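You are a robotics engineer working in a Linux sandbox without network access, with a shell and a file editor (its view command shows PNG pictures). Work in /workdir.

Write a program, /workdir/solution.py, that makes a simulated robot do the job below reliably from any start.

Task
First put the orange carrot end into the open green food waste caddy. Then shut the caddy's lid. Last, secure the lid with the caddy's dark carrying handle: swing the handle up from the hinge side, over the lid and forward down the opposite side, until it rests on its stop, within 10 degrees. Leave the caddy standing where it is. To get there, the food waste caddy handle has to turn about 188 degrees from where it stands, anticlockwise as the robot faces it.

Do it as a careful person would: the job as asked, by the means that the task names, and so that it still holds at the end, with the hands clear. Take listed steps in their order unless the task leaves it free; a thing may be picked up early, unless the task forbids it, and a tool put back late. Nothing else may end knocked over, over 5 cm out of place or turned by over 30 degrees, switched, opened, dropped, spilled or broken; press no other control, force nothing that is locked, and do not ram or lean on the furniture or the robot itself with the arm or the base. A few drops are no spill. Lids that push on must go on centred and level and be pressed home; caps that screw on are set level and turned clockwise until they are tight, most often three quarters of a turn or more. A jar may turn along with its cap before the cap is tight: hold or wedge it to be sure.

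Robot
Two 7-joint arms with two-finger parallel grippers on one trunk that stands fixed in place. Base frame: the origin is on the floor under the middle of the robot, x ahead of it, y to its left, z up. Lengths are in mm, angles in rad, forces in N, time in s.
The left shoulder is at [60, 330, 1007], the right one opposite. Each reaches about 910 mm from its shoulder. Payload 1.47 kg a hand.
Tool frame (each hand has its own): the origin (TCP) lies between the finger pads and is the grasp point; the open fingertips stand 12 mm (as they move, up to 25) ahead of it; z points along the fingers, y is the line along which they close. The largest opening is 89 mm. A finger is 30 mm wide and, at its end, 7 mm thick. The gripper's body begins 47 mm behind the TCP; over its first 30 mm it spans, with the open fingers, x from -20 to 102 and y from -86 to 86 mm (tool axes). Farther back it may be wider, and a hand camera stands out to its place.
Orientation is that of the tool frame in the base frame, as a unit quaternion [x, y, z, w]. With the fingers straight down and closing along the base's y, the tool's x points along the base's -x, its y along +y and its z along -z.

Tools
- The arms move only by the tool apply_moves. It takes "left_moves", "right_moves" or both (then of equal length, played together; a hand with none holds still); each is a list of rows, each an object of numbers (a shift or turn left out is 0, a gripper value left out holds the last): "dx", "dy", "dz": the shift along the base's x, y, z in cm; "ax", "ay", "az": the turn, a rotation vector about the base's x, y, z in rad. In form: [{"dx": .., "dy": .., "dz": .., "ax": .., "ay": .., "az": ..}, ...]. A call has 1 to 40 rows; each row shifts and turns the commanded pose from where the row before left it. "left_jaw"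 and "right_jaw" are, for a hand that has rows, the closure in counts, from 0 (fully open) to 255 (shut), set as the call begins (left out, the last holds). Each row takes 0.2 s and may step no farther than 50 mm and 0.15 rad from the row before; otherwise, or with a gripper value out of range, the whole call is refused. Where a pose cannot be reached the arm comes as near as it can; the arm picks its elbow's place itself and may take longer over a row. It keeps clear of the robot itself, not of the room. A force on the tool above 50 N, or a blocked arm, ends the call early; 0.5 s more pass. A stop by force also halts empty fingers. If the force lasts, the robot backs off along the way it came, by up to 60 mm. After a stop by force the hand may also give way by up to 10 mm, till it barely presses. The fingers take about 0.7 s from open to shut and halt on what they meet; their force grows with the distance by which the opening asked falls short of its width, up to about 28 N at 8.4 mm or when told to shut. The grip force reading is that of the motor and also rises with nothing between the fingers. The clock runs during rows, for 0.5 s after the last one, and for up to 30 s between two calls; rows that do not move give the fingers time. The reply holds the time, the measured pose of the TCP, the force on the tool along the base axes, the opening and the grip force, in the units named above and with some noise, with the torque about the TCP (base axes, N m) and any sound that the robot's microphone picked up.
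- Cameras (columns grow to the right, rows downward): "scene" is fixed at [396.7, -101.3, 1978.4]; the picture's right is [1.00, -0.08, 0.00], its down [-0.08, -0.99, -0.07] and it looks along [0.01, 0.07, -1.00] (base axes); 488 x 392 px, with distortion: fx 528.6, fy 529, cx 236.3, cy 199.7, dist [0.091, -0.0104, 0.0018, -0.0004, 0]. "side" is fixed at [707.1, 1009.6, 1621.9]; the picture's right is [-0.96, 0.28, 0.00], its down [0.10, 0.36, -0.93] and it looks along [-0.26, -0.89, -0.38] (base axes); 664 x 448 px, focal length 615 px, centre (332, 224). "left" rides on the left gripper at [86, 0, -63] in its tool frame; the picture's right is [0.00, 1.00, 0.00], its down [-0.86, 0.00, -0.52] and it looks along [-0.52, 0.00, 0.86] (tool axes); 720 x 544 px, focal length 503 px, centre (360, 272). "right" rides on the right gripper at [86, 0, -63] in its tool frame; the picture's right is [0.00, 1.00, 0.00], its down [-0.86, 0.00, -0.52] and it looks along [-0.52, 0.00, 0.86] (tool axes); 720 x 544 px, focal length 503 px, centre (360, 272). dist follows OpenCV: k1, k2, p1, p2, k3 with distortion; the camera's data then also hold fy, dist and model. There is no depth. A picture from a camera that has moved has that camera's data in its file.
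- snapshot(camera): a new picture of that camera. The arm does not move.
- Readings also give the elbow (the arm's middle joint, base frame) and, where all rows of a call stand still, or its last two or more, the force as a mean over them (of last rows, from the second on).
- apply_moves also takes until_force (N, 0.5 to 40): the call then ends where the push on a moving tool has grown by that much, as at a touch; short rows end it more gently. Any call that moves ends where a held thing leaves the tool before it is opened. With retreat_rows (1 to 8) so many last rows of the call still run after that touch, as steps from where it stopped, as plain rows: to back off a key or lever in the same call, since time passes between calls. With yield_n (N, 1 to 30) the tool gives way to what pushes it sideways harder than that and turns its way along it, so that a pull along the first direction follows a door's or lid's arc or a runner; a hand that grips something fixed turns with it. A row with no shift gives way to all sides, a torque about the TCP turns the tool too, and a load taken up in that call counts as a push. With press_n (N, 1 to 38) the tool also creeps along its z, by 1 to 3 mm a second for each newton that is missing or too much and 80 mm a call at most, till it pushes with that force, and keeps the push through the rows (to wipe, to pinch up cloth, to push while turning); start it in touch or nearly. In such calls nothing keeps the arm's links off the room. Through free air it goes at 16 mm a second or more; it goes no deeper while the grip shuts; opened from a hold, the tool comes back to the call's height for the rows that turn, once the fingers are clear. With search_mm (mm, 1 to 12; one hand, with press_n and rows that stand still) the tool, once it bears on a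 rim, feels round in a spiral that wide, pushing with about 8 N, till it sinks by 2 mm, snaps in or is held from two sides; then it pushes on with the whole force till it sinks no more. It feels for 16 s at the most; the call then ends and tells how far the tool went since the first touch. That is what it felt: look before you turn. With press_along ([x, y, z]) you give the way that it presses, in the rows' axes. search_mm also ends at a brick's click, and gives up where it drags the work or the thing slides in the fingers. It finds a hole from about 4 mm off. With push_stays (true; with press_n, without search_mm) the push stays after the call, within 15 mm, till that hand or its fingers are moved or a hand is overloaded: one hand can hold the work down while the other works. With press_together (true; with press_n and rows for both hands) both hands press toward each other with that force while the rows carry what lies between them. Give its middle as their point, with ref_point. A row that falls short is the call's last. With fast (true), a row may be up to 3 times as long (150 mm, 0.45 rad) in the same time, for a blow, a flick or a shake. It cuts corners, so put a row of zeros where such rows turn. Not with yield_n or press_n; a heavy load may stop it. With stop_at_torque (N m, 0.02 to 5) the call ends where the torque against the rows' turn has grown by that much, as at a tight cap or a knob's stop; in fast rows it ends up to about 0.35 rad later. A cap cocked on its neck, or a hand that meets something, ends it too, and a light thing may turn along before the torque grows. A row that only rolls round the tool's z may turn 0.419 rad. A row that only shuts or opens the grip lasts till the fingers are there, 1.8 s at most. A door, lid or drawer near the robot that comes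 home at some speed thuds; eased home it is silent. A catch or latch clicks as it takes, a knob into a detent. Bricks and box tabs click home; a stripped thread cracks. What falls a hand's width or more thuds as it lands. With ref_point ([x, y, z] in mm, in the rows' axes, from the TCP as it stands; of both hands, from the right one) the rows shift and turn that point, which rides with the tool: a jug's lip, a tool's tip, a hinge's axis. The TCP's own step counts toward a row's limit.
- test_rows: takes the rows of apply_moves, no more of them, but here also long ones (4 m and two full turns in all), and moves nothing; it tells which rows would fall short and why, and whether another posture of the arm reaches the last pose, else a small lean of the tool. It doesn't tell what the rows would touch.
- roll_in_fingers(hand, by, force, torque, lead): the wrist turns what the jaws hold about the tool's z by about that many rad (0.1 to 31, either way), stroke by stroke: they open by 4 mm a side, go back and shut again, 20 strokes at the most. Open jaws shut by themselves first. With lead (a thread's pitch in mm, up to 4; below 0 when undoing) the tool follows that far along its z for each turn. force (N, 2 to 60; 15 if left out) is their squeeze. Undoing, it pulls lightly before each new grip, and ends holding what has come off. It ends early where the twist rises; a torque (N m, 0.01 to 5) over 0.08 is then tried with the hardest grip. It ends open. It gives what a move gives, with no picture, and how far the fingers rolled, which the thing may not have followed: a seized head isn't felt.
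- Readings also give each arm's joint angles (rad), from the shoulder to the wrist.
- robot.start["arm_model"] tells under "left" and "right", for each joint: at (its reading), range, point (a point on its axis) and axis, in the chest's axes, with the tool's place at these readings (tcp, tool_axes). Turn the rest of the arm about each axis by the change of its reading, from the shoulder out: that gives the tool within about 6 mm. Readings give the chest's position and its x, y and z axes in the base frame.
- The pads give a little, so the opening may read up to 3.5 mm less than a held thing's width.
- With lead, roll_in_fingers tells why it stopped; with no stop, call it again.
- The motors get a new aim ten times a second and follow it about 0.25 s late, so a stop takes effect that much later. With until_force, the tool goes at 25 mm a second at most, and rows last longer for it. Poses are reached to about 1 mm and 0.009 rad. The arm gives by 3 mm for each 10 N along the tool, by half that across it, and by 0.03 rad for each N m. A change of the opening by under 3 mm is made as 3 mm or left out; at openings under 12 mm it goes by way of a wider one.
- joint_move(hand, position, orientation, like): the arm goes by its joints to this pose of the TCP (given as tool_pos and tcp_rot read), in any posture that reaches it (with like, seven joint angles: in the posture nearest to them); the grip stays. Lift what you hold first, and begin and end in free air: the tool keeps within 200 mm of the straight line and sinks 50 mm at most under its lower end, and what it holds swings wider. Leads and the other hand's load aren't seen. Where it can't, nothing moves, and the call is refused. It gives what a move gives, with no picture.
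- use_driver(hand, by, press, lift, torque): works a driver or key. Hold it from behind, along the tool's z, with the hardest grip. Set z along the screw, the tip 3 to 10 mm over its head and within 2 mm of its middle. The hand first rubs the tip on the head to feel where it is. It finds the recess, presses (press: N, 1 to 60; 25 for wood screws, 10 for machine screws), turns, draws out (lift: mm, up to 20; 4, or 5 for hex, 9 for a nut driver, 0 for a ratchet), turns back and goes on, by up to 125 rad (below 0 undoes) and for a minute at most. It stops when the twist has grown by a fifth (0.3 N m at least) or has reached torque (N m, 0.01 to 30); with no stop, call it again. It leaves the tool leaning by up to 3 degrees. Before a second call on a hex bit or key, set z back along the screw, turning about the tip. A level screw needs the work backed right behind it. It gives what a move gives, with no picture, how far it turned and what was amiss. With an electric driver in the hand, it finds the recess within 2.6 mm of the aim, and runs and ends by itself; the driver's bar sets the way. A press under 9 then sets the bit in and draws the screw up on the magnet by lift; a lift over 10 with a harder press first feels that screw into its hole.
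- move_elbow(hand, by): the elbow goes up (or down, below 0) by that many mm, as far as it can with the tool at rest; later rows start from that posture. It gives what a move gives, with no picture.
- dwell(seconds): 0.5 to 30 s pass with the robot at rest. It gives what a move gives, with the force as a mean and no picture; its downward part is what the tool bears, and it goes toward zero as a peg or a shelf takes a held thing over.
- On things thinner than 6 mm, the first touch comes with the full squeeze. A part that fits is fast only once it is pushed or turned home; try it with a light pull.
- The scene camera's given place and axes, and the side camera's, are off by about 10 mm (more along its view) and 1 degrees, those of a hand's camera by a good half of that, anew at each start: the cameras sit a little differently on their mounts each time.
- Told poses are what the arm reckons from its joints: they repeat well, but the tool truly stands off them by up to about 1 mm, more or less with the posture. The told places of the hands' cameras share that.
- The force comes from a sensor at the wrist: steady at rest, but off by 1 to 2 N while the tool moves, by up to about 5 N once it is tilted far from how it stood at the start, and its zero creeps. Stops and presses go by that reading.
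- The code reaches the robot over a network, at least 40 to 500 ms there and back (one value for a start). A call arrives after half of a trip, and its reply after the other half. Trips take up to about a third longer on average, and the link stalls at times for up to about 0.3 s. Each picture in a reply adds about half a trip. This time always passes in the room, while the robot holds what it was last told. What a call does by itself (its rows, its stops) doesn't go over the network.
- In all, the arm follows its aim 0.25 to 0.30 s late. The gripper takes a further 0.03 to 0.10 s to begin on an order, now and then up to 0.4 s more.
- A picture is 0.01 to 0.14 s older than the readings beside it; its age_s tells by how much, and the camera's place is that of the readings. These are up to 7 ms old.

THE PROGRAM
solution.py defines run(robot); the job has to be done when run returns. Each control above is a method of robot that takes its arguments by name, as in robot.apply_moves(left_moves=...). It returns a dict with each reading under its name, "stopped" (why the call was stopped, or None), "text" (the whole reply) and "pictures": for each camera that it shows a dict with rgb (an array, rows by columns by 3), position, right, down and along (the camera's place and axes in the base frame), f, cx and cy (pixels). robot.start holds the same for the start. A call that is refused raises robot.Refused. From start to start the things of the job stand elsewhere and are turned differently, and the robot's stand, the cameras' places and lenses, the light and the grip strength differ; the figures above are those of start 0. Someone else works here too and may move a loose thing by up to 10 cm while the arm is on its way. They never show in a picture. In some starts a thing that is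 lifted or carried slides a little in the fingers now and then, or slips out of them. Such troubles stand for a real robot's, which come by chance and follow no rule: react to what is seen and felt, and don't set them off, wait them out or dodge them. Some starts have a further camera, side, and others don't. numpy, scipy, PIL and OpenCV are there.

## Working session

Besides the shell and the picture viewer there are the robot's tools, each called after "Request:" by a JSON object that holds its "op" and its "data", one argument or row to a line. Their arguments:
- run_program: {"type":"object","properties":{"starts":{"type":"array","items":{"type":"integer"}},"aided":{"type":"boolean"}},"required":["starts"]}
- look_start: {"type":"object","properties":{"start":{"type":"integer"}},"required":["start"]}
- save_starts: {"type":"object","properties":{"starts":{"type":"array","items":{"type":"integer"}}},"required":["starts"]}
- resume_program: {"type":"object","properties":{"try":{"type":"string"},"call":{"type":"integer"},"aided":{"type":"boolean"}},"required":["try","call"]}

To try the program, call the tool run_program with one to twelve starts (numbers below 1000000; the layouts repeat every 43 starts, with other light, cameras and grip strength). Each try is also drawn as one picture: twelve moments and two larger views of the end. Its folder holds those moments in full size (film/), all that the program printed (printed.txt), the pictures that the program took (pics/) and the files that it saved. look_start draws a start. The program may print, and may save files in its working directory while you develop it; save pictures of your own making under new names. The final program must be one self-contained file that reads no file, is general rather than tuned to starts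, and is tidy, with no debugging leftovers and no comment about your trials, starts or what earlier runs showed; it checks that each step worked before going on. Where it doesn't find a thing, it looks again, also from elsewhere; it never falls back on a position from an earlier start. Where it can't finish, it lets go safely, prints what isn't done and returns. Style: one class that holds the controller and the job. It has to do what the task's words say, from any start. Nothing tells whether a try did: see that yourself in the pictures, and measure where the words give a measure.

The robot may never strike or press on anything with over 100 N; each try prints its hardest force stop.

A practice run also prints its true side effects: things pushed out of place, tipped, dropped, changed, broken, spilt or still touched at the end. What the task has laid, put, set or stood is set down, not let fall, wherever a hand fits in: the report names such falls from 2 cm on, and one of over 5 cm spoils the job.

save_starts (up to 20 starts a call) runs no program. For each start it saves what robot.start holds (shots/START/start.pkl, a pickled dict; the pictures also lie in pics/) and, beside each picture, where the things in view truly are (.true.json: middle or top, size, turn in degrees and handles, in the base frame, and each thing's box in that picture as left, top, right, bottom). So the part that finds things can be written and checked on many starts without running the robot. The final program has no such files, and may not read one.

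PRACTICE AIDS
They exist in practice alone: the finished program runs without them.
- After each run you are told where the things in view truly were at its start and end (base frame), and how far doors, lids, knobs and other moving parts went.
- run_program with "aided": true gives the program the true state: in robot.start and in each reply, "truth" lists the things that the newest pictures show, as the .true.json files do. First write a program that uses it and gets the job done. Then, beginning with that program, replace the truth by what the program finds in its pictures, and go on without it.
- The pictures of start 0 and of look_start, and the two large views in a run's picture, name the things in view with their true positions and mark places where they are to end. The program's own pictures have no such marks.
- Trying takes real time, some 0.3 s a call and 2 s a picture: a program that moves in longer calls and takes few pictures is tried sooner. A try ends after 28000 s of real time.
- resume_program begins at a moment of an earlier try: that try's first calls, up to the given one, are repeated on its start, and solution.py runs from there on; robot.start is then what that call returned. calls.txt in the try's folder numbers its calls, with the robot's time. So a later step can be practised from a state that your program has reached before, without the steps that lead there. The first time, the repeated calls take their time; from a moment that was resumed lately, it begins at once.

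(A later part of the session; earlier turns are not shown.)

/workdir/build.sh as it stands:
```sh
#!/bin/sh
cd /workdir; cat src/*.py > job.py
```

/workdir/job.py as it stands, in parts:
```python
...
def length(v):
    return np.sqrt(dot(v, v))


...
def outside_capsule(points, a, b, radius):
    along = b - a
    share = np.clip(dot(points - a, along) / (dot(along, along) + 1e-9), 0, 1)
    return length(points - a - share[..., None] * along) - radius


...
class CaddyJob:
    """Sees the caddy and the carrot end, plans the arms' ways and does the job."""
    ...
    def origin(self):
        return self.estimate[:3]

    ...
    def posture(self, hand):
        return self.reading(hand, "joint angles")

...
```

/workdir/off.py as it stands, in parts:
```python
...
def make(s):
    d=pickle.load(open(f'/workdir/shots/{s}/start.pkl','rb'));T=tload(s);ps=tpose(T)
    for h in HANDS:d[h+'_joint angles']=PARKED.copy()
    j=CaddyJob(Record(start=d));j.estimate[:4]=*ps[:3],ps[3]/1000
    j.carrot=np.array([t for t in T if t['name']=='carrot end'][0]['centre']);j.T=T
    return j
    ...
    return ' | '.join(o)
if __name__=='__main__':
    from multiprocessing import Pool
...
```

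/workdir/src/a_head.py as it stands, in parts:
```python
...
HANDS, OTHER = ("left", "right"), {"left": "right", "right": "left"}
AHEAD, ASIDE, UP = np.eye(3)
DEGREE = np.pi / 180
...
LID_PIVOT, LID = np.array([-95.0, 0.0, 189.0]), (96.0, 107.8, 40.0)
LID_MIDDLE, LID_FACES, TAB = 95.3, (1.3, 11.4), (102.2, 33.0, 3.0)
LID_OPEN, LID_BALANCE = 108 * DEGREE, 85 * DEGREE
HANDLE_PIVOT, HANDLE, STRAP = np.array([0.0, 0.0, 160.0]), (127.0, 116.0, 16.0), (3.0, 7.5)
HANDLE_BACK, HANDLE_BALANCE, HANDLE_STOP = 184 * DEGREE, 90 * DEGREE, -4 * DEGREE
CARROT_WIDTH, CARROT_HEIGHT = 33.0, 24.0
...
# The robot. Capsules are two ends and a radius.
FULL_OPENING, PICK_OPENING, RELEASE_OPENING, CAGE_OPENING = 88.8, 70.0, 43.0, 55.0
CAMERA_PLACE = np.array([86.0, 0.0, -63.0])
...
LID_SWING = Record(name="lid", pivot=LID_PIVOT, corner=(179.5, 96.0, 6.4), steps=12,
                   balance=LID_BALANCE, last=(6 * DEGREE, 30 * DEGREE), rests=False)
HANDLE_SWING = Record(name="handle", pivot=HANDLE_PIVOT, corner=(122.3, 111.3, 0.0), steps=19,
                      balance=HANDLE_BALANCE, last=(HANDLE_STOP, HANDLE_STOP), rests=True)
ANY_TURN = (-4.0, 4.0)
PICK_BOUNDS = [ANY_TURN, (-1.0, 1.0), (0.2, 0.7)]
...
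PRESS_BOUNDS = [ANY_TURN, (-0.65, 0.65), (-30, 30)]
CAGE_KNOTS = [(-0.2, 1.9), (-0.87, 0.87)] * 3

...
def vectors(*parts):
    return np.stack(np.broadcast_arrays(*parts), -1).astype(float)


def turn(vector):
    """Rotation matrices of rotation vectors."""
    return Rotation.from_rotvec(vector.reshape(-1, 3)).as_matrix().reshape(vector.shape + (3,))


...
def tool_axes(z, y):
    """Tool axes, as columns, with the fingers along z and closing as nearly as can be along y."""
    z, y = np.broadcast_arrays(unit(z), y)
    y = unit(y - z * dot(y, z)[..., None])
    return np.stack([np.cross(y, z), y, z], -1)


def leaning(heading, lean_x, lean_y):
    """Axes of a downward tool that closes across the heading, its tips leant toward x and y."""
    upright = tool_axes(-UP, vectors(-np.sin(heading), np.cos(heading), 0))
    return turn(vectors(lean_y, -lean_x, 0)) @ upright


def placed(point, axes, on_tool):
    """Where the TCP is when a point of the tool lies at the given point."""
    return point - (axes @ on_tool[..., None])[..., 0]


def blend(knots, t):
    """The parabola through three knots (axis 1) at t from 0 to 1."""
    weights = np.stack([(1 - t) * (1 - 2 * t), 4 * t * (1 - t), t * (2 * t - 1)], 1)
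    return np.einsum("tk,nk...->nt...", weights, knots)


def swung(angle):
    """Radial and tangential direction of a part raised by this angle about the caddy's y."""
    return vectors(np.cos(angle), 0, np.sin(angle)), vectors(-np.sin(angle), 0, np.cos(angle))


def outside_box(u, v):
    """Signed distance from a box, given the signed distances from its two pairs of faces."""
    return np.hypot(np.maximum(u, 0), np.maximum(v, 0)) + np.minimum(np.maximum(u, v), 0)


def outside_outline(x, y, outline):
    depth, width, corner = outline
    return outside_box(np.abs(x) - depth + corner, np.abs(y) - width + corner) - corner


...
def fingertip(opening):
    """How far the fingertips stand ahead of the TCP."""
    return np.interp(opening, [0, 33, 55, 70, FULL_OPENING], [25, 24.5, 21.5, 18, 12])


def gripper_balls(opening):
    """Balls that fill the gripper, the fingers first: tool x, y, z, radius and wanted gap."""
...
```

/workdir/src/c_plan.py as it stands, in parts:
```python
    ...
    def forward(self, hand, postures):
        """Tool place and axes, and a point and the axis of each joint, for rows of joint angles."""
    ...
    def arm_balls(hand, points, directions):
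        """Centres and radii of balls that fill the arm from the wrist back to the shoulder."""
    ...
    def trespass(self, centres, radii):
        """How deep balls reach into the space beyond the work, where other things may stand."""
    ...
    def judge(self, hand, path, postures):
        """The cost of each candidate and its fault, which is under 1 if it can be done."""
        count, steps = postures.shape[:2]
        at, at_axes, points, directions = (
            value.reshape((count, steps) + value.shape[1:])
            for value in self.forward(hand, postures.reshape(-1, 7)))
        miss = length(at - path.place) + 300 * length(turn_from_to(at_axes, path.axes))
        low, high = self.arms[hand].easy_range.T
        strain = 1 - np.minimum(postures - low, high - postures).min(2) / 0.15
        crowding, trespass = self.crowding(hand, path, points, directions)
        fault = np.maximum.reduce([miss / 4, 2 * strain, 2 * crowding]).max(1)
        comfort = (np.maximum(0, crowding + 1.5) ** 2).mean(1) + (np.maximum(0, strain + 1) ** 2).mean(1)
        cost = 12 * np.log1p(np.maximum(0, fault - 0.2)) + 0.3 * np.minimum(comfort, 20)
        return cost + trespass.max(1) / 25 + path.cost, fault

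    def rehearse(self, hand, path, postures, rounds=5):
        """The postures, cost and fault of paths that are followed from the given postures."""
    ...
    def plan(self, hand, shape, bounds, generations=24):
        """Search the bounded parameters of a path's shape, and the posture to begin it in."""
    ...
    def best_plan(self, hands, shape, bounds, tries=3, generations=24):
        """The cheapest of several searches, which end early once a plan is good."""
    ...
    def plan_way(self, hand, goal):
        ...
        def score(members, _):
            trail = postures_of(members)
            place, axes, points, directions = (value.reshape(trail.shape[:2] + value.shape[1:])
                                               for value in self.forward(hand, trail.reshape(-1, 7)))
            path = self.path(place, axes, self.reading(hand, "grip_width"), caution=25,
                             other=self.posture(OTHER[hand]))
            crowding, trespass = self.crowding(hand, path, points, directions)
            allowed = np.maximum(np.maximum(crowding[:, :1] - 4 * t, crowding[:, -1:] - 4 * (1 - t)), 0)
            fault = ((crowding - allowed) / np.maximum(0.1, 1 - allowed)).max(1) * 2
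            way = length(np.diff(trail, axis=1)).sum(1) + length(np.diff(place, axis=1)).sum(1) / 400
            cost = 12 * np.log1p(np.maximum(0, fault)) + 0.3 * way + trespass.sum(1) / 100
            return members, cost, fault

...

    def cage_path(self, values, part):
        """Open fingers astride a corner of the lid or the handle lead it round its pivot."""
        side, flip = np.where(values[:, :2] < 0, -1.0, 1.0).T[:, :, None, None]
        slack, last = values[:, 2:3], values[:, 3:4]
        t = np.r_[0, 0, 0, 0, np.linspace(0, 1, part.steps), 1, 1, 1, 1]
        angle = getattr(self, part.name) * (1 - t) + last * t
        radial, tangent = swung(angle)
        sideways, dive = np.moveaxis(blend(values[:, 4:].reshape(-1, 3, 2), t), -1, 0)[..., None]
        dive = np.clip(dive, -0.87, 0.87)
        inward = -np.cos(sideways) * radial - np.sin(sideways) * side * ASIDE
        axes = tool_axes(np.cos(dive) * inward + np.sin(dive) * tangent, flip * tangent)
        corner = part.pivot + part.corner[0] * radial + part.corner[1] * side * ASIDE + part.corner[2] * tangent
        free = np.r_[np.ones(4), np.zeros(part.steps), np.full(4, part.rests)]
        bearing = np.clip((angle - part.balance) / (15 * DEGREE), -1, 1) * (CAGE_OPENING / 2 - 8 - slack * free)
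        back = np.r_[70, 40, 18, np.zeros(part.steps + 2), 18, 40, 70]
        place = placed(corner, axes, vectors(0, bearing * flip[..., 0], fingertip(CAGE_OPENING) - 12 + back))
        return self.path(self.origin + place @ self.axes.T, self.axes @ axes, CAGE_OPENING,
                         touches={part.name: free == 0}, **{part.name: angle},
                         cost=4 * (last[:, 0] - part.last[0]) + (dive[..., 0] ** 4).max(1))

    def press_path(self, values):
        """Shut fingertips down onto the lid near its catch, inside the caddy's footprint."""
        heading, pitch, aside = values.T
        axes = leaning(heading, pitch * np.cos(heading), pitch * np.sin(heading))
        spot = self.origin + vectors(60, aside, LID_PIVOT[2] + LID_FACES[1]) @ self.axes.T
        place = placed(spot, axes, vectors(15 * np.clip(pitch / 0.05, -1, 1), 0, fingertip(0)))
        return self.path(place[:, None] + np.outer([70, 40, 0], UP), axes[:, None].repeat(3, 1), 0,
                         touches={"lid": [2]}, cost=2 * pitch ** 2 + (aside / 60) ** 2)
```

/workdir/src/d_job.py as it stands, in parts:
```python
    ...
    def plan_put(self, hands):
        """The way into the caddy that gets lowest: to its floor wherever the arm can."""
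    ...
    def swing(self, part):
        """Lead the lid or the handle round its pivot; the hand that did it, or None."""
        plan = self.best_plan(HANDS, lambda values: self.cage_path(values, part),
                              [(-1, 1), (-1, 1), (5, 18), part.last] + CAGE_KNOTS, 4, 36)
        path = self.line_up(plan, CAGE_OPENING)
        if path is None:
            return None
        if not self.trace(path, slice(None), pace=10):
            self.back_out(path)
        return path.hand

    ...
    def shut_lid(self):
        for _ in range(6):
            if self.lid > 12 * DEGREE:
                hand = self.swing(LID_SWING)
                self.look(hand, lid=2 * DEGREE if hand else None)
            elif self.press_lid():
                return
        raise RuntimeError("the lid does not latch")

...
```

Request:
{"op": "run_program", "data": {
  "starts": [1],
  "aided": true
}}

```text
start 1: the program ran to its end; ended at 394 s after 155 calls; force stops 0; side effects: none; picture: runs/019_start1/film.png
truly, at the start (base frame, mm): carrot end middle [604.0, 198.0, 912.0], turned -30.0 degrees; food waste caddy middle [460.0, -58.0, 994.0], turned -107.0 degrees; food waste caddy lid middle [584.0, -96.0, 1179.0], turned to 108.0 degrees (shut 0.0, open 108.0); food waste caddy handle middle [549.0, -85.0, 1053.0], turned to -94.0 degrees (shut -94.0, open 94.0); spray bottle trigger middle [493.0, -318.0, 1125.0], turned to -0.0 degrees (shut 0.0, open 20.0); limescale spray trigger middle [608.0, -316.0, 1125.0], turned to -0.0 degrees (shut 0.0, open 20.0); spray bottle middle [523.0, -339.0, 1035.0], turned -35.0 degrees; limescale spray middle [636.0, -339.0, 1035.0], turned -39.0 degrees
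truly, at the end (base frame, mm): food waste caddy middle [458.0, -61.0, 994.0], turned -107.0 degrees; food waste caddy lid middle [457.0, -60.0, 1095.0], turned to -0.0 degrees (shut 0.0, open 108.0); food waste caddy handle middle [472.0, -65.0, 1153.0], turned to -9.3 degrees (shut -94.0, open 94.0); spray bottle trigger middle [493.0, -318.0, 1125.0], turned to -0.0 degrees (shut 0.0, open 20.0); spray bottle middle [523.0, -339.0, 1035.0], turned -35.0 degrees; limescale spray trigger middle [608.0, -316.0, 1125.0], turned to -0.0 degrees (shut 0.0, open 20.0)
truly, parts that move: food waste caddy lid turns from 0 (shut) to 108 (open) degrees: 108 at the start, -0 to 108 on the way, -0 at the end; food waste caddy handle turns from -94 (shut) to 94 (open) degrees: -94 at the start, -94 to -9.3 on the way, -9.3 at the end; spray bottle trigger turns from 0 (shut) to 20 (open) degrees: -0 at the start, -0 to -0 on the way, -0 at the end; limescale spray trigger turns from 0 (shut) to 20 (open) degrees: -0 at the start, -0 to -0 on the way, -0 at the end; top kitchen unit drawer slides from 0 (shut) to 460 (open) mm: 0 at the start, 0 to 0 on the way, 0 at the end; second kitchen unit drawer slides from 0 (shut) to 460 (open) mm: 0 at the start, 0 to 0 on the way, 0 at the end; pan cupboard door turns from 0 (shut) to 108 (open) degrees: 0 at the start, 0 to 0 on the way, 0 at the end
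.2] look ('right',) True o [458.77 -61.36 900.24] yaw 163.0 lid 0.2 sd [0.53 0.52 0.53] | T [458.0, -61.0, 994.0] yaw -107.0 lid -0.0 h -11.5 (0.3s)
[ 271.2] measure_handle 101.88748364587892 (0.0s)
[ 271.2] best_plan <lambda> right cost 0.4 fault 0.12 v [ 0.96  0.47 12.36 -0.07  0.42  0.43] q [ 1.06 -0.64 -0.46  1.86 -0.23  1.4  -0.54] (11.8s)
   HOP 113 crowd [ 0.09 -0.15 -0.45 -0.84 -1.29 -1.81 -2.4  -3.05] dq 0.01
[ 289.2] hop_along right True dq 0.03  (0.0s)
[ 290.2] look ('right',) True o [458.57 -61.26 900.17] yaw 162.7 lid -0.2 sd [0.53 0.55 0.53] | T [458.0, -61.0, 994.0] yaw -107.0 lid -0.0 h -11.5 (0.3s)
[ 290.2] adapt ok (1.5s)
[ 308.6] move right True miss [-1.63 -0.07 -0.8 ] F [ 0.6 -0.2  1.6] w 55.6 stop None [] (0.0s)
[ 309.6] look ('right',) True o [458.84 -61.48 900.36] yaw 163.1 lid 0.5 sd [0.51 0.51 0.48] | T [458.0, -61.0, 994.0] yaw -107.0 lid -0.0 h -9.7 (0.3s)
[ 309.6] measure_handle 100.00659630606877 (0.0s)
[ 309.6] best_plan <lambda> right cost 0.4 fault 0.21 v [-0.38  0.49 12.53 -0.07 -0.2   0.42] q [ 0.26  0.29  0.72  0.98 -0.36  1.66 -0.37] (11.7s)
   HOP 128 crowd [-3.47 -3.47 -3.48 -3.48 -3.48 -3.49 -3.49 -3.5 ] dq 0.15
[ 329.2] hop_along right True dq 0.04  (0.0s)
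[ 330.5] look ('right',) True o [459.01 -60.45 900.38] yaw 162.4 lid -0.3 sd [0.59 0.67 0.47] | T [458.0, -61.0, 994.0] yaw -107.0 lid -0.0 h -9.7 (0.3s)
[ 330.5] adapt ok (1.5s)
[ 348.7] move right True miss [-0.24  1.1   0.32] F [ 0.1 -0.7  2. ] w 55.6 stop None [] (0.0s)
[ 349.8] look ('right',) True o [458.64 -61.36 900.52] yaw 162.8 lid -0.2 sd [0.5  0.5  0.43] | T [458.0, -61.0, 994.0] yaw -107.0 lid -0.0 h -9.3 (0.4s)
[ 349.8] measure_handle 99.46405228758188 (0.0s)
[ 349.8] best_plan <lambda> right cost 0.4 fault 0.15 v [ 0.7   0.5  12.52 -0.07  0.13  0.44] q [ 0.88 -0.4  -0.26  1.65 -0.25  1.6  -0.65] (12.5s)
[ 370.0] hop_along right True dq 0.04  (0.0s)
[ 371.1] look ('right',) True o [458.54 -61.28 900.5 ] yaw 162.6 lid -0.5 sd [0.5  0.57 0.43] | T [458.0, -61.0, 994.0] yaw -107.0 lid -0.0 h -9.3 (0.3s)
[ 371.1] adapt ok (1.7s)
[ 389.5] move right True miss [-0.09  0.19 -0.4 ] F [ 0.1 -0.1  1.6] w 55.6 stop None [] (0.0s)
[ 390.7] look ('right',) True o [458.58 -61.59 900.58] yaw 162.9 lid 0.3 sd [0.49 0.5  0.41] | T [458.0, -61.0, 994.0] yaw -107.0 lid -0.0 h -9.3 (0.3s)
[ 390.7] measure_handle 99.45784185233744 (0.0s)
Stopped, as the handle does not reach its stop. Not done: swing the handle onto its stop
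[ 394.2] hop_along right True dq 0.01  (0.0s)
```

```bash
cd /workdir && cut -c1-230 runs/019_start1/printed.txt | grep -v hop_along | head -70
```

```text
Done: find the caddy
[  16.2] spot_carrot True [599.86 201.84 916.31] | T [604.0, 198.0, 912.0] (0.0s)
[  16.2] best_plan put_path right cost 0.1 fault 0.09 v [ 0.   -7.51 22.6  -0.1   0.01  0.99] q [ 0.06 -0.29  0.47  1.76  0.16  1.46 -0.17] (9.5s)
[  16.2] best_plan <lambda> right cost 0.1 fault 0.00 v [ -2.16   1.11 520.     0.91] q [-0.18 -0.8   0.11  1.61  0.46  1.49  0.14] (0.3s)
[  31.2] look ('right',) True o [460.64 -58.56 902.49] yaw 162.7 lid 107.9 sd [2.03 1.16 4.37] | T [460.0, -58.0, 994.0] yaw -107.0 lid 108.0 h -94.0 (0.3s)
[  31.2] best_plan <lambda> right cost 0.1 fault 0.00 v [  2.48   0.89 406.02  -1.6 ] q [-0.03 -0.72  0.78  1.71  0.01  1.29 -0.34] (0.3s)
[  35.6] look ('right',) True o [461.53 -58.28 899.05] yaw 162.9 lid 107.8 sd [1.25 0.68 1.67] | T [460.0, -58.0, 994.0] yaw -107.0 lid 108.0 h -94.0 (0.4s)
[  35.6] best_plan <lambda> right cost 0.1 fault 0.00 v [ -1.29   0.5  404.76  -3.65] q [-0.53 -0.    0.23  1.36  0.65  1.82  0.77] (0.3s)
   BOTTLE hop 19 41
[  40.4] look ('right',) True o [460.34 -57.57 899.74] yaw 162.6 lid 108.1 sd [0.72 0.66 1.01] | T [460.0, -58.0, 994.0] yaw -107.0 lid 108.0 h -94.0 (0.4s)
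[  40.4] best_plan pick_path right cost 0.5 fault 0.14 v [-2.8  -0.37  0.52] q [ 0.66  0.81  0.4   0.83 -0.51  1.24  0.65] (1.5s)
   BOTTLE hop 25 39
[  52.3] look ('right',) True o [460.98 -57.78 899.74] yaw 162.7 lid 107.8 sd [1.01 0.9  1.01] | T [460.0, -58.0, 994.0] yaw -107.0 lid 108.0 h -94.0 (0.3s)
[  52.3] spot_carrot True [604.52 197.15 911.74] | T [604.0, 198.0, 912.0] (0.0s)
[  52.3] adapt ok (0.6s)
[  58.3] move right True miss [-0.33  0.03  0.41] F [-0.1 -0.2  0.1] w 70.0 stop None [] (0.0s)
[  65.1] move right True miss [-0.22  0.08 -0.41] F [-0.2 -0.4  0.1] w 32.8 stop None [] (0.0s)
[  71.7] look ('right',) True o [460.6  -57.84 899.73] yaw 162.8 lid 107.9 sd [0.86 0.79 1.01] | T [460.0, -58.0, 994.0] yaw -107.0 lid 108.0 h -94.0 (0.2s)
[  71.7] adapt ok (0.8s)
[  83.6] move right True miss [-0.07 -0.15 -0.12] F [-0.2  0.3 -0.1] w 32.8 stop None [] (0.0s)
[  95.8] move right True miss [-0.71  0.42  0.83] F [-0.2 -0.3  0.1] w 43.2 stop None [] (0.0s)
[  96.9] look ('right',) True o [460.6  -57.82 899.73] yaw 162.8 lid 107.9 sd [0.86 0.78 1.01] | T [460.0, -58.0, 994.0] yaw -107.0 lid 108.0 h -94.0 (0.2s)
[  96.9] carrot_in_caddy True (0.0s)
Done: put the carrot end into the caddy
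[  96.9] best_plan <lambda> right cost 0.3 fault 0.21 v [0.67 0.73 7.31 0.1  0.65 0.45] q [ 0.11 -0.07 -0.12  1.28  0.48  1.53 -0.95] (9.0s)
   HOP 51 crowd [-4.1  -4.08 -4.05 -4.02 -3.99 -3.96 -3.93 -3.9 ] dq 0.13
   HOP 52 crowd [-3.9  -3.9  -3.89 -3.89 -3.89 -3.88 -3.88 -3.88] dq 0.13
[ 113.7] look ('right',) True o [460.42 -57.68 899.72] yaw 162.8 lid 108.0 sd [0.69 0.66 0.96] | T [460.0, -58.0, 994.0] yaw -107.0 lid 108.0 h -94.0 (0.3s)
[ 113.7] adapt ok (1.2s)
[ 134.6] move right True miss [0.79 0.31 0.28] F [ 0.1 -0.4  1. ] w 55.2 stop None [] (0.0s)
[ 135.6] look ('right',) True o [460.71 -57.53 899.56] yaw 162.9 lid 2.9 sd [0.65 0.61 0.74] | T [460.0, -58.0, 994.0] yaw -107.0 lid 2.6 h -94.0 (0.3s)
[ 135.6] best_plan press_path right cost 0.1 fault 0.22 v [-2.23 -0.01  0.66] q [-0.01 -0.    0.71  1.38  0.    1.75 -0.22] (1.2s)
[ 143.2] look ('right',) True o [461.4  -57.26 899.4 ] yaw 162.7 lid 2.8 sd [0.67 0.7  0.69] | T [460.0, -58.0, 994.0] yaw -107.0 lid 2.6 h -94.0 (0.3s)
[ 143.2] adapt ok (0.2s)
[ 147.1] move right True miss [ 0.41 -1.02 -0.41] F [ 0.5 -0.1  0.3] w 0.0 stop None [] (0.0s)
    71 apply_moves 10 [] 1128.1 [-0.6, -1.0, 7.7]
    72 apply_moves 16 ['heard: click'] 1125.8 [-2.2, -2.8, 16.8]
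[ 154.8] move right False miss [ 0.01 -0.72 -9.51] F [ 0.3 -0.1  0. ] w 0.0 stop None [] (0.0s)
[ 155.9] look ('right',) True o [461.56 -57.1  899.33] yaw 162.8 lid 0.2 sd [0.66 0.71 0.67] | T [460.0, -58.0, 994.0] yaw -107.0 lid -0.0 h -94.0 (0.3s)
[ 155.9] press_lid True (2.1s)
Done: shut the lid
[ 155.9] best_plan <lambda> left cost 4.1 fault 0.39 v [-0.77 -0.99  8.17 -0.07  1.84  0.82] q [ 0.52  0.42 -0.46  1.27  0.92  1.53  0.04] (35.1s)
   HOP 85 crowd [-1.53 -2.13 -2.83 -3.63 -3.74 -3.77 -3.81 -3.85] dq 0.14
[ 201.0] look ('left',) True o [460.92 -58.03 899.76] yaw 163.4 lid 0.2 sd [0.57 0.56 0.61] | T [460.0, -58.0, 994.0] yaw -107.0 lid -0.0 h -94.0 (0.3s)
[ 201.0] adapt ok (1.7s)
   MOVED 91 apply_moves food waste caddy [460.0, -58.0, 994.0] -107.0 -> [458.0, -61.0, 994.0] -107.0
[ 226.0] move left True miss [-0.53 -0.47  0.35] F [0.2 0.7 0.4] w 54.8 stop None [] (0.0s)
[ 227.1] look ('left',) True o [458.69 -60.68 899.75] yaw 162.7 lid 0.1 sd [0.58 0.61 0.61] | T [458.0, -61.0, 994.0] yaw -107.0 lid -0.0 h -12.1 (0.2s)
[ 227.1] measure_handle 102.34893617021292 (0.0s)
[ 227.1] best_plan <lambda> right cost 0.3 fault 0.20 v [ 1.    0.67 12.27 -0.07  0.13  0.44] q [ 0.48 -0.33 -0.03  1.61 -0.08  1.61 -0.79] (13.3s)
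[ 250.9] look ('right',) True o [458.55 -61.01 899.8 ] yaw 162.6 lid -0.6 sd [0.55 0.58 0.61] | T [458.0, -61.0, 994.0] yaw -107.0 lid -0.0 h -12.1 (0.3s)
[ 250.9] adapt ok (1.7s)
[ 270.1] move right True miss [0.26 0.84 0.45] F [0.5 0.1 1.4] w 55.6 stop None [] (0.0s)
[ 271.2] look ('right',) True o [458.77 -61.36 900.24] yaw 163.0 lid 0.2 sd [0.53 0.52 0.53] | T [458.0, -61.0, 994.0] yaw -107.0 lid -0.0 h -11.5 (0.3s)
[ 271.2] measure_handle 101.88748364587892 (0.0s)
[ 271.2] best_plan <lambda> right cost 0.4 fault 0.12 v [ 0.96  0.47 12.36 -0.07  0.42  0.43] q [ 1.06 -0.64 -0.46  1.86 -0.23  1.4  -0.54] (11.8s)
   HOP 113 crowd [ 0.09 -0.15 -0.45 -0.84 -1.29 -1.81 -2.4  -3.05] dq 0.01
[ 290.2] look ('right',) True o [458.57 -61.26 900.17] yaw 162.7 lid -0.2 sd [0.53 0.55 0.53] | T [458.0, -61.0, 994.0] yaw -107.0 lid -0.0 h -11.5 (0.3s)
[ 290.2] adapt ok (1.5s)
[ 308.6] move right True miss [-1.63 -0.07 -0.8 ] F [ 0.6 -0.2  1.6] w 55.6 stop None [] (0.0s)
[ 309.6] look ('right',) True o [458.84 -61.48 900.36] yaw 163.1 lid 0.5 sd [0.51 0.51 0.48] | T [458.0, -61.0, 994.0] yaw -107.0 lid -0.0 h -9.7 (0.3s)
[ 309.6] measure_handle 100.00659630606877 (0.0s)
[ 309.6] best_plan <lambda> right cost 0.4 fault 0.21 v [-0.38  0.49 12.53 -0.07 -0.2   0.42] q [ 0.26  0.29  0.72  0.98 -0.36  1.66 -0.37] (11.7s)
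   HOP 128 crowd [-3.47 -3.47 -3.48 -3.48 -3.48 -3.49 -3.49 -3.5 ] dq 0.15
[ 330.5] look ('right',) True o [459.01 -60.45 900.38] yaw 162.4 lid -0.3 sd [0.59 0.67 0.47] | T [458.0, -61.0, 994.0] yaw -107.0 lid -0.0 h -9.7 (0.3s)
[ 330.5] adapt ok (1.5s)
[ 348.7] move right True miss [-0.24  1.1   0.32] F [ 0.1 -0.7  2. ] w 55.6 stop None [] (0.0s)
[ 349.8] look ('right',) True o [458.64 -61.36 900.52] yaw 162.8 lid -0.2 sd [0.5  0.5  0.43] | T [458.0, -61.0, 994.0] yaw -107.0 lid -0.0 h -9.3 (0.4s)
[ 349.8] measure_handle 99.46405228758188 (0.0s)
[ 349.8] best_plan <lambda> right cost 0.4 fault 0.15 v [ 0.7   0.5  12.52 -0.07  0.13  0.44] q [ 0.88 -0.4  -0.26  1.65 -0.25  1.6  -0.65] (12.5s)
```

View /workdir/runs/019_start1/film.png

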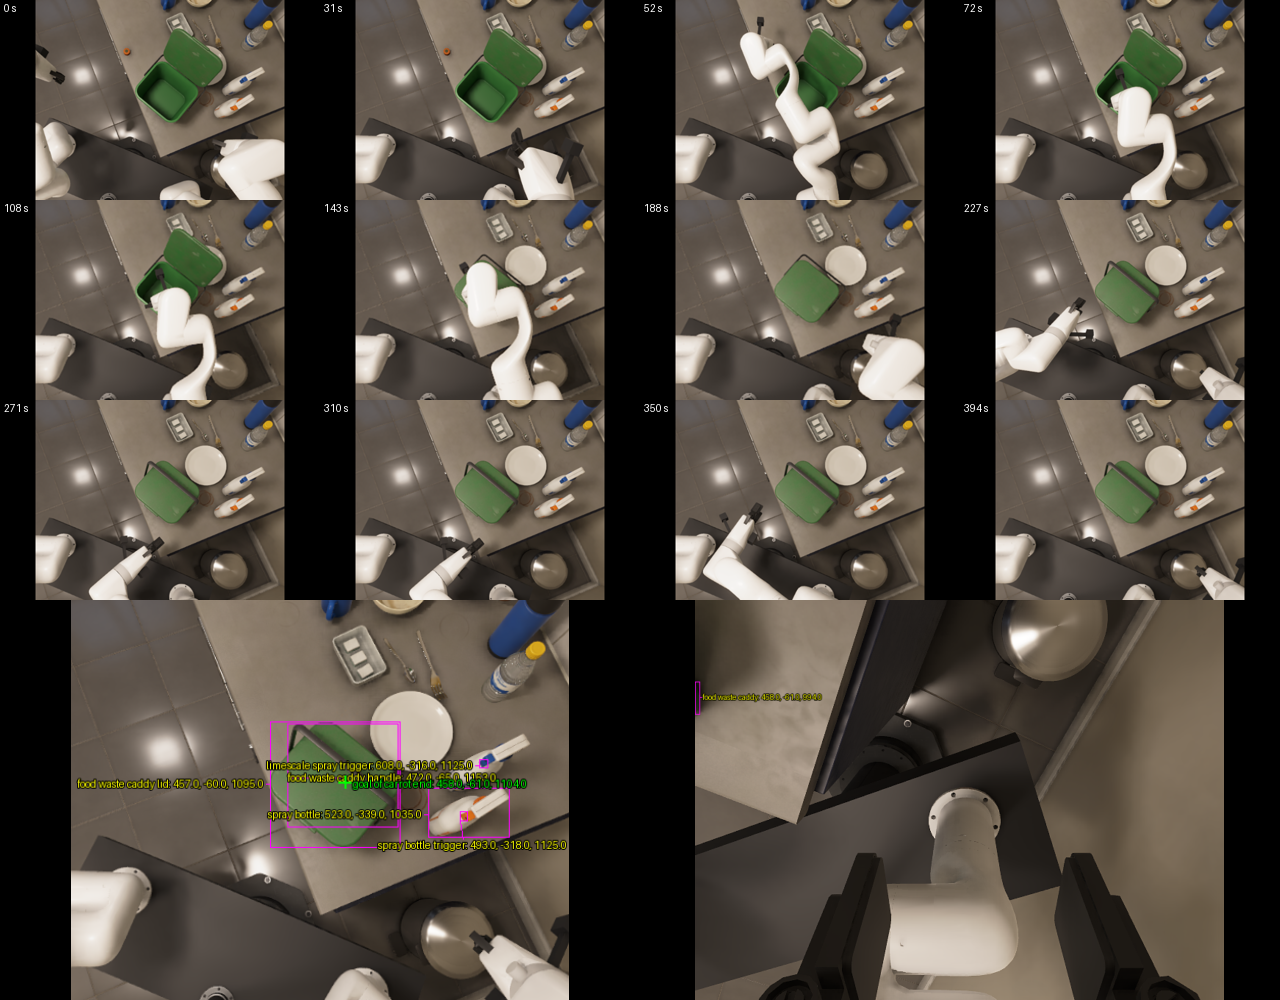

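```bash
cd /workdir && python - <<'E'
s=open('src/c_plan.py').read()
a=s.index("    def cage_path");
s=s[:a]+'''    def cage_path(self, values, part):
        """Open fingers astride a corner of the lid or the handle lead it round its pivot.

        Both fingertips reach past the edge, so the part follows whether it sticks or falls.
        """
        side, flip = np.where(values[:, :2] < 0, -1.0, 1.0).T[:, :, None, None]
        last = values[:, 2:3]
        t = np.r_[0, 0, 0, 0, np.linspace(0, 1, part.steps), 1, 1, 1, 1]
        angle = getattr(self, part.name) * (1 - t) + last * t
        radial, tangent = swung(angle)
        sideways, dive = np.moveaxis(blend(values[:, 3:].reshape(-1, 3, 2), t), -1, 0)[..., None]
        dive = np.clip(dive, *CAGE_DIVE)
        inward = -np.cos(sideways) * radial - np.sin(sideways) * side * ASIDE
        axes = tool_axes(np.cos(dive) * inward + np.sin(dive) * tangent, flip * tangent)
        corner = part.pivot + part.corner[0] * radial + part.corner[1] * side * ASIDE + part.corner[2] * tangent
        slant = (CAGE_REACH + 3) * np.tan(dive)
        play = CAGE_OPENING * np.cos(dive) - np.abs(slant) - part.thickness
        tips = corner + (CAGE_REACH + CAGE_OPENING / 2 * np.abs(np.sin(dive))) * inward
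        tips += (slant / 2 - np.maximum(0, play / 2 - CAGE_SLACK)) * tangent
        back = np.r_[75, 45, 20, np.zeros(part.steps + 2), 20, 45, 75]
        place = placed(tips, axes, vectors(0, 0, fingertip(CAGE_OPENING) + back))
        touching = slice(4, -4 if part.rests else None)
        return self.path(self.origin + place @ self.axes.T, self.axes @ axes, CAGE_OPENING,
                         touches={part.name: touching}, **{part.name: angle},
                         cost=4 * (last[:, 0] - part.last[0]) + (dive[..., 0] ** 4).max(1))

    def press_path(self, values):
        """Shut fingertips down onto the lid near its catch, inside the caddy's footprint."""
        heading, pitch, aside = values.T
        axes = leaning(heading, pitch * np.cos(heading), pitch * np.sin(heading))
        spot = self.origin + vectors(60, aside, LID_PIVOT[2] + LID_FACES[1]) @ self.axes.T
        place = placed(spot, axes, vectors(15 * np.clip(pitch / 0.05, -1, 1), 0, fingertip(0)))
        raised = 2 * LID_MIDDLE * np.sin(self.lid)
        return self.path(place[:, None] + np.outer([raised + 65, raised + 35, 0], UP), axes[:, None].repeat(3, 1),
                         0, touches={"lid": [2]}, lid=self.lid * np.array([1, 1, 0]),
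                         cost=2 * pitch ** 2 + (aside / 60) ** 2)
'''
open('src/c_plan.py','w').write(s)
s=open('src/a_head.py').read()
s=s.replace("RELEASE_OPENING, CAGE_OPENING = 88.8, 70.0, 43.0, 55.0","RELEASE_OPENING = 88.8, 70.0, 43.0\nCAGE_OPENING, CAGE_REACH, CAGE_SLACK, CAGE_DIVE = 42.0, 10.0, 5.5, (-0.75, 0.75)")
s=s.replace("LID_OPEN, LID_BALANCE = 108 * DEGREE, 85 * DEGREE","LID_OPEN = 108 * DEGREE")
s=s.replace("HANDLE_BACK, HANDLE_BALANCE, HANDLE_STOP = 184 * DEGREE, 90 * DEGREE, -4 * DEGREE","HANDLE_BACK, HANDLE_STOP = 184 * DEGREE, -4 * DEGREE")
s=s.replace("balance=LID_BALANCE, last=(6 * DEGREE, 30 * DEGREE)","thickness=10, last=(6 * DEGREE, 25 * DEGREE)").replace("balance=HANDLE_BALANCE","thickness=15")
s=s.replace("[(-0.2, 1.9), (-0.87, 0.87)] * 3","[(-0.2, 1.9), CAGE_DIVE] * 3")
open('src/a_head.py','w').write(s)
s=open('src/d_job.py').read()
s=s.replace("[(-1, 1), (-1, 1), (5, 18), part.last]","[(-1, 1), (-1, 1), part.last]").replace("if self.lid > 12 * DEGREE:","if self.lid > 30 * DEGREE:")
open('src/d_job.py','w').write(s)
E
./build.sh
cat > off2.py <<'E'
from off import *
def cb(part):return [(-1,1),(-1,1),part.last]+CAGE_KNOTS
def gapb(j,p):
    B=[t for t in j.T if t['name'] in('spray bottle','limescale spray')]
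    path=p.shape(p.values[None]);Q=j.rehearse(p.hand,path,p.posture[None])[0][0]
    pl,R,P,A=j.forward(p.hand,Q);g=gripper_balls(np.max(path.opening));arm,r=j.arm_balls(p.hand,P,A)
    C=np.concatenate([pl[:,None]+g[:,:3]@np.swapaxes(R,1,2),arm],1);r=np.r_[g[:,3],r];best=999
    for t in B:
        x,y,z=np.moveaxis((C-t['centre'])@turn(np.radians(t['yaw'])*UP),-1,0)
        best=min(best,(outside_box(outside_outline(x,y,(56,30,25)),z-135)-r).min())
    tr=(j.trespass(C,r)).max()
    return f'bottle {best:3.0f} tres {tr:3.0f}'
def one(s):
    j=make(s);o=[f'{s:2d} {j.origin[:2]} {np.degrees(np.arctan2(j.axes[1,0],j.axes[0,0])):4.0f}']
    for name in sys.argv[1].split(','):
        j.estimate[4]=LID_OPEN if name in('pick','put','lid') else 0.;t=time.time()
        if name not in('pick','put'):j.carrot=None
        if name=='put':
            hands=[h for h in HANDS if j.plan(h,j.pick_path,PICK_BOUNDS).cost<9];p=j.plan_put(hands or ['left']);name+=''.join(h[0] for h in hands)
        elif name=='press':p=j.best_plan(HANDS,j.press_path,PRESS_BOUNDS)
        else:
            part=LID_SWING if name=='lid' else HANDLE_SWING
            p=j.best_plan(HANDS,lambda v:j.cage_path(v,part),cb(part),4,36)
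        o.append(f'{name} {p.hand[0]} c{p.cost:4.1f} f{p.fault:4.2f} v{p.values[2 if name=="lid" else 0]:5.2f} {gapb(j,p)} {time.time()-t:2.0f}s')
    return ' | '.join(o)
if __name__=='__main__':
    from multiprocessing import Pool
    with Pool(2) as p:
        for r in p.imap(one,eval(sys.argv[2])):print(r,flush=True)
E
timeout 570 python off2.py lid,handle 'range(30)'
```

```text
 0 [499. -57.]   71 | lid l c 0.6 f0.19 v 0.15 bottle 999 tres   0 10s | handle r c 0.5 f0.27 v 0.68 bottle 999 tres   0 12s
 1 [460. -58.]  163 | lid r c 0.6 f0.13 v 0.15 bottle 108 tres   0  9s | handle r c 4.9 f0.26 v 0.43 bottle -65 tres 114 37s
 2 [523.  36.]  -68 | lid r c 0.6 f0.15 v 0.15 bottle  62 tres   0  9s | handle l c 0.5 f0.29 v-0.66 bottle 144 tres   0 12s
 3 [548.  36.] -147 | lid l c 0.6 f0.12 v 0.15 bottle 285 tres   0  9s | handle l c 4.3 f0.36 v-0.83 bottle 222 tres  96 36s
 4 [ 439. -102.]  120 | lid r c 0.6 f0.15 v 0.15 bottle  74 tres   0  9s | handle r c 3.8 f0.27 v 0.80 bottle -38 tres  79 37s
 5 [585.  83.]  174 | lid r c 0.7 f0.19 v 0.15 bottle 106 tres   0  9s | handle r c 5.0 f0.22 v 0.66 bottle -64 tres 115 49s
 6 [684. 113.]   31 | lid l c 1.1 f0.32 v 0.17 bottle 428 tres  10  9s | handle l c 4.5 f0.30 v 0.30 bottle 338 tres 102 38s
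 7 [614.  -4.]  -35 | lid r c 0.7 f0.22 v 0.17 bottle  80 tres   8  9s | handle r c 4.3 f0.25 v-0.80 bottle -11 tres  94 38s
 8 [ 585. -109.] -177 | lid l c 0.8 f0.26 v 0.16 bottle 999 tres   0  9s | handle l c 5.1 f0.32 v-0.32 bottle 999 tres 116 57s
 9 [467. -38.] -128 | lid l c 0.6 f0.13 v 0.16 bottle 251 tres   0  9s | handle r c 0.8 f0.32 v-0.81 bottle 227 tres   0 11s
10 [ 447. -112.]  136 | lid r c 0.6 f0.12 v 0.15 bottle  74 tres   0  9s | handle r c 4.4 f0.40 v 0.64 bottle -46 tres  92 38s
11 [438. -37.]  127 | lid r c 0.6 f0.13 v 0.16 bottle 112 tres   0 10s | handle r c 4.1 f0.28 v 0.35 bottle -39 tres  83 36s
12 [513.  11.]   71 | lid l c 0.6 f0.12 v 0.15 bottle 214 tres   4 10s | handle r c 0.6 f0.29 v 0.65 bottle 182 tres   0 12s
13 [588.  54.] -131 | lid l c 0.6 f0.12 v 0.15 bottle 241 tres   0 11s | handle r c 1.9 f0.45 v-0.88 bottle 250 tres  22 12s
14 [537.  32.]  -40 | lid r c 0.6 f0.12 v 0.16 bottle  77 tres   5  8s | handle l c 0.9 f0.34 v-0.56 bottle  57 tres   7 11s
15 [627. -71.]    3 | lid l c 1.3 f0.35 v 0.15 bottle 999 tres  14  8s | handle l c 4.6 f0.28 v 0.64 bottle 999 tres 103 35s
16 [576.  71.]   54 | lid l c 0.7 f0.18 v 0.16 bottle 321 tres   2  8s | handle r c 0.9 f0.34 v 0.56 bottle 213 tres   7 12s
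17 [ 611. -122.]   40 | lid l c 0.6 f0.10 v 0.15 bottle 999 tres   7 10s | handle r c 0.6 f0.31 v 0.55 bottle 999 tres   1 12s
18 [ 548. -227.]  169 | lid r c 0.8 f0.23 v 0.14 bottle 999 tres   0  9s | handle l c 5.7 f0.31 v-0.34 bottle 999 tres 133 50s
19 [ 624. -182.]    4 | lid l c 1.1 f0.33 v 0.21 bottle 999 tres   0  9s | handle l c 4.6 f0.32 v 0.24 bottle 999 tres 103 36s
20 [ 710. -124.]   39 | lid l c 0.7 f0.17 v 0.16 bottle 999 tres   2 10s | handle r c 1.1 f0.35 v 0.48 bottle 999 tres  13 13s
21 [452. -59.]  103 | lid r c 0.6 f0.13 v 0.16 bottle 129 tres   0 10s | handle r c 3.3 f0.22 v 0.37 bottle  44 tres  66 25s
22 [612. -51.]  161 | lid r c 0.7 f0.17 v 0.15 bottle 999 tres   0  9s | handle r c 5.1 f0.22 v 0.88 bottle 999 tres 118 47s
23 [ 631. -192.]   14 | lid r c 0.8 f0.27 v 0.18 bottle 999 tres   0  8s | handle l c 4.2 f0.40 v 0.50 bottle 999 tres  97 36s
24 [549. -64.]  126 | lid r c 0.6 f0.17 v 0.15 bottle  95 tres   0  8s | handle l c 0.9 f0.34 v 0.85 bottle  65 tres   3 23s
25 [501.  23.] -140 | lid l c 0.6 f0.12 v 0.15 bottle 266 tres   0  8s | handle l c 4.2 f0.37 v-0.37 bottle 252 tres  92 34s
26 [583.   2.] -137 | lid l c 0.6 f0.19 v 0.15 bottle 235 tres   0  8s | handle r c 1.5 f0.33 v-0.73 bottle 279 tres  21 11s
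27 [585.   8.]  -36 | lid r c 0.7 f0.16 v 0.17 bottle  89 tres   8  8s | handle r c 4.1 f0.29 v-1.00 bottle   3 tres  88 33s
28 [613. -73.]   62 | lid l c 0.6 f0.12 v 0.15 bottle 999 tres   3  8s | handle r c 0.6 f0.32 v 0.55 bottle 999 tres   0 11s
29 [565.  73.]   82 | lid l c 0.6 f0.15 v 0.16 bottle 248 tres   0  8s | handle r c 0.6 f0.36 v 0.65 bottle 176 tres   0 11s
```

```bash
cd /workdir && cat > t.py <<'E'
from off2 import *
import job
def tres(self,centres,radii):
    flat, front = centres * [1, 1, 0], np.array([150.0, 0, 0])
    beyond=np.minimum.reduce([outside_capsule(flat, front + s * ASIDE, self.origin * [1, 1, 0], 205) for s in(-200,200)]+[centres[...,0]-300])
    r=np.maximum(0,np.minimum(beyond,1010-centres[...,2])+radii)
    for t in self.T:
        if t['name'] in('spray bottle','limescale spray'):
            r=np.maximum(r,3*(radii-outside_box(length(flat-np.array(t['centre'])*[1,1,0])-70,centres[...,2]-1190)))
    return r
CaddyJob.trespass=tres
_m=make
def make2(s):
    j=_m(s);j.T=list({t['name']:t for t in j.T}.values());return j
import off2;off2.make=make2
from multiprocessing import Pool
with Pool(2) as p:
    for r in p.imap(off2.one,[1,4,5,7,10,11,21,24,27,2]):print(r,flush=True)
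E
timeout 550 python t.py handle
```

```text
 1 [460. -58.]  163 | handle l c 0.7 f0.30 v-0.59 bottle 284 tres  12 16s
 4 [ 439. -102.]  120 | handle r c 7.8 f0.25 v 0.88 bottle -35 tres 188 59s
 5 [585.  83.]  174 | handle l c 1.0 f0.32 v-0.71 bottle 445 tres   3 14s
 7 [614.  -4.]  -35 | handle r c 2.9 f0.28 v-0.95 bottle -10 tres  79 31s
10 [ 447. -112.]  136 | handle l c 3.3 f0.30 v-0.12 bottle 192 tres  61 31s
11 [438. -37.]  127 | handle r c 5.5 f0.26 v 0.27 bottle -23 tres 132 61s
21 [452. -59.]  103 | handle r c 0.5 f0.23 v 0.74 bottle  22 tres   0 15s
24 [549. -64.]  126 | handle l c 0.8 f0.30 v 0.58 bottle  65 tres   0 15s
27 [585.   8.]  -36 | handle r c 2.7 f0.24 v-0.86 bottle  -7 tres  74 28s
 2 [523.  36.]  -68 | handle l c 0.5 f0.29 v-0.55 bottle 144 tres   0 16s
```

```bash
cd /workdir && python - <<'E'
s=open('src/c_plan.py').read()
old=s[s.index("        slant = (CAGE_REACH + 3)"):s.index("        tips += (slant")]
new='''        edge = np.interp(np.abs(sideways - np.pi / 4), *CORNER_EDGE)
        slant = CAGE_REACH * np.tan(dive)
        play = CAGE_OPENING * np.cos(dive) - np.abs(slant) - part.thickness
        tips = corner + (CAGE_REACH - edge + CAGE_OPENING / 2 * np.abs(np.sin(dive))) * inward
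'''
s=s.replace(old,new)
s=s.replace("        dive = np.clip(dive, *CAGE_DIVE)\n","        sideways, dive = np.clip(sideways, *CAGE_SIDEWAYS), np.clip(dive, *CAGE_DIVE)\n")
s=s.replace("trespass.max(1) / 25 + path.cost","trespass.max(1) / 10 + path.cost").replace("trespass.sum(1) / 100","trespass.sum(1) / 60")
open('src/c_plan.py','w').write(s)
s=open('src/a_head.py').read()
s=s.replace("CAGE_OPENING, CAGE_REACH, CAGE_SLACK, CAGE_DIVE = 42.0, 10.0, 5.5, (-0.75, 0.75)","CAGE_OPENING, CAGE_REACH, CAGE_SLACK = 44.0, 15.0, 5.5")
s=s.replace("CAGE_KNOTS = [(-0.2, 1.9), CAGE_DIVE] * 3","""CAGE_SIDEWAYS, CAGE_DIVE = (-0.8, 2.4), (-0.75, 0.75)
# How far before a corner a finger first meets the edge, by its angle to the corner's diagonal.
CORNER_EDGE = np.radians([0, 25, 45, 64, 75, 85, 93]), [3, 4, 7.7, 13.3, 17.5, 22.6, 28]
CAGE_KNOTS = [CAGE_SIDEWAYS, CAGE_DIVE] * 3""")
open('src/a_head.py','w').write(s)
E
./build.sh; (timeout 1500 python off2.py handle 'range(30)' > /tmp/h.txt 2>&1 &) ; sleep 500; cat /tmp/h.txt
```

```text
 0 [499. -57.]   71 | handle r c 0.5 f0.22 v 0.94 bottle 999 tres   0 12s
 1 [460. -58.]  163 | handle r c 8.6 f0.34 v 0.74 bottle -44 tres  80 47s
 2 [523.  36.]  -68 | handle l c 0.5 f0.23 v-0.56 bottle 158 tres   0 12s
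 3 [548.  36.] -147 | handle r c 1.2 f0.38 v-0.96 bottle 212 tres   4 11s
 4 [ 439. -102.]  120 | handle l c 3.9 f0.43 v 0.37 bottle  62 tres   0 42s
 5 [585.  83.]  174 | handle r c 5.8 f0.29 v 0.70 bottle   8 tres  56 52s
 6 [684. 113.]   31 | handle l c 5.4 f0.26 v 0.72 bottle 442 tres  52 48s
 7 [614.  -4.]  -35 | handle l c 0.7 f0.37 v-0.78 bottle  69 tres   0 12s
 8 [ 585. -109.] -177 | handle l c 6.5 f0.25 v-0.36 bottle 999 tres  64 46s
 9 [467. -38.] -128 | handle r c 0.7 f0.33 v-0.88 bottle 228 tres   0 12s
10 [ 447. -112.]  136 | handle r c 9.5 f0.52 v 0.28 bottle -31 tres  86 48s
11 [438. -37.]  127 | handle l c 0.9 f0.32 v 0.42 bottle 113 tres   0 12s
12 [513.  11.]   71 | handle r c 0.5 f0.26 v 0.40 bottle 232 tres   0 12s
13 [588.  54.] -131 | handle r c 0.7 f0.32 v-0.57 bottle 247 tres   0 12s
14 [537.  32.]  -40 | handle l c 0.5 f0.31 v-0.41 bottle  94 tres   0 12s
15 [627. -71.]    3 | handle l c 9.2 f0.50 v 0.51 bottle 999 tres  89 48s
16 [576.  71.]   54 | handle r c 0.6 f0.32 v 0.77 bottle 197 tres   0 12s
17 [ 611. -122.]   40 | handle l c 0.5 f0.32 v 0.63 bottle 999 tres   3 12s
18 [ 548. -227.]  169 | handle l c 7.7 f0.32 v-0.55 bottle 999 tres  74 49s
19 [ 624. -182.]    4 | handle r c 4.1 f0.33 v 0.84 bottle 999 tres  35 38s
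20 [ 710. -124.]   39 | handle r c 0.5 f0.34 v 0.26 bottle 999 tres   3 13s
21 [452. -59.]  103 | handle l c 0.7 f0.30 v 0.35 bottle 148 tres   0 13s
22 [612. -51.]  161 | handle r c 7.3 f0.30 v 0.70 bottle 999 tres  74 50s
23 [ 631. -192.]   14 | handle r c 1.5 f0.36 v 0.53 bottle 999 tres  11 12s
24 [549. -64.]  126 | handle l c 0.7 f0.30 v 0.52 bottle  83 tres   0 12s
25 [501.  23.] -140 | handle r c 0.7 f0.34 v-0.73 bottle 231 tres   0 13s
26 [583.   2.] -137 | handle r c 0.7 f0.32 v-0.81 bottle 293 tres   0 12s
27 [585.   8.]  -36 | handle l c 0.6 f0.36 v-0.87 bottle  78 tres   0 12s
28 [613. -73.]   62 | handle r c 0.5 f0.24 v 0.60 bottle 999 tres   0 11s
29 [565.  73.]   82 | handle r c 0.5 f0.25 v 0.50 bottle 274 tres   0 12s
```

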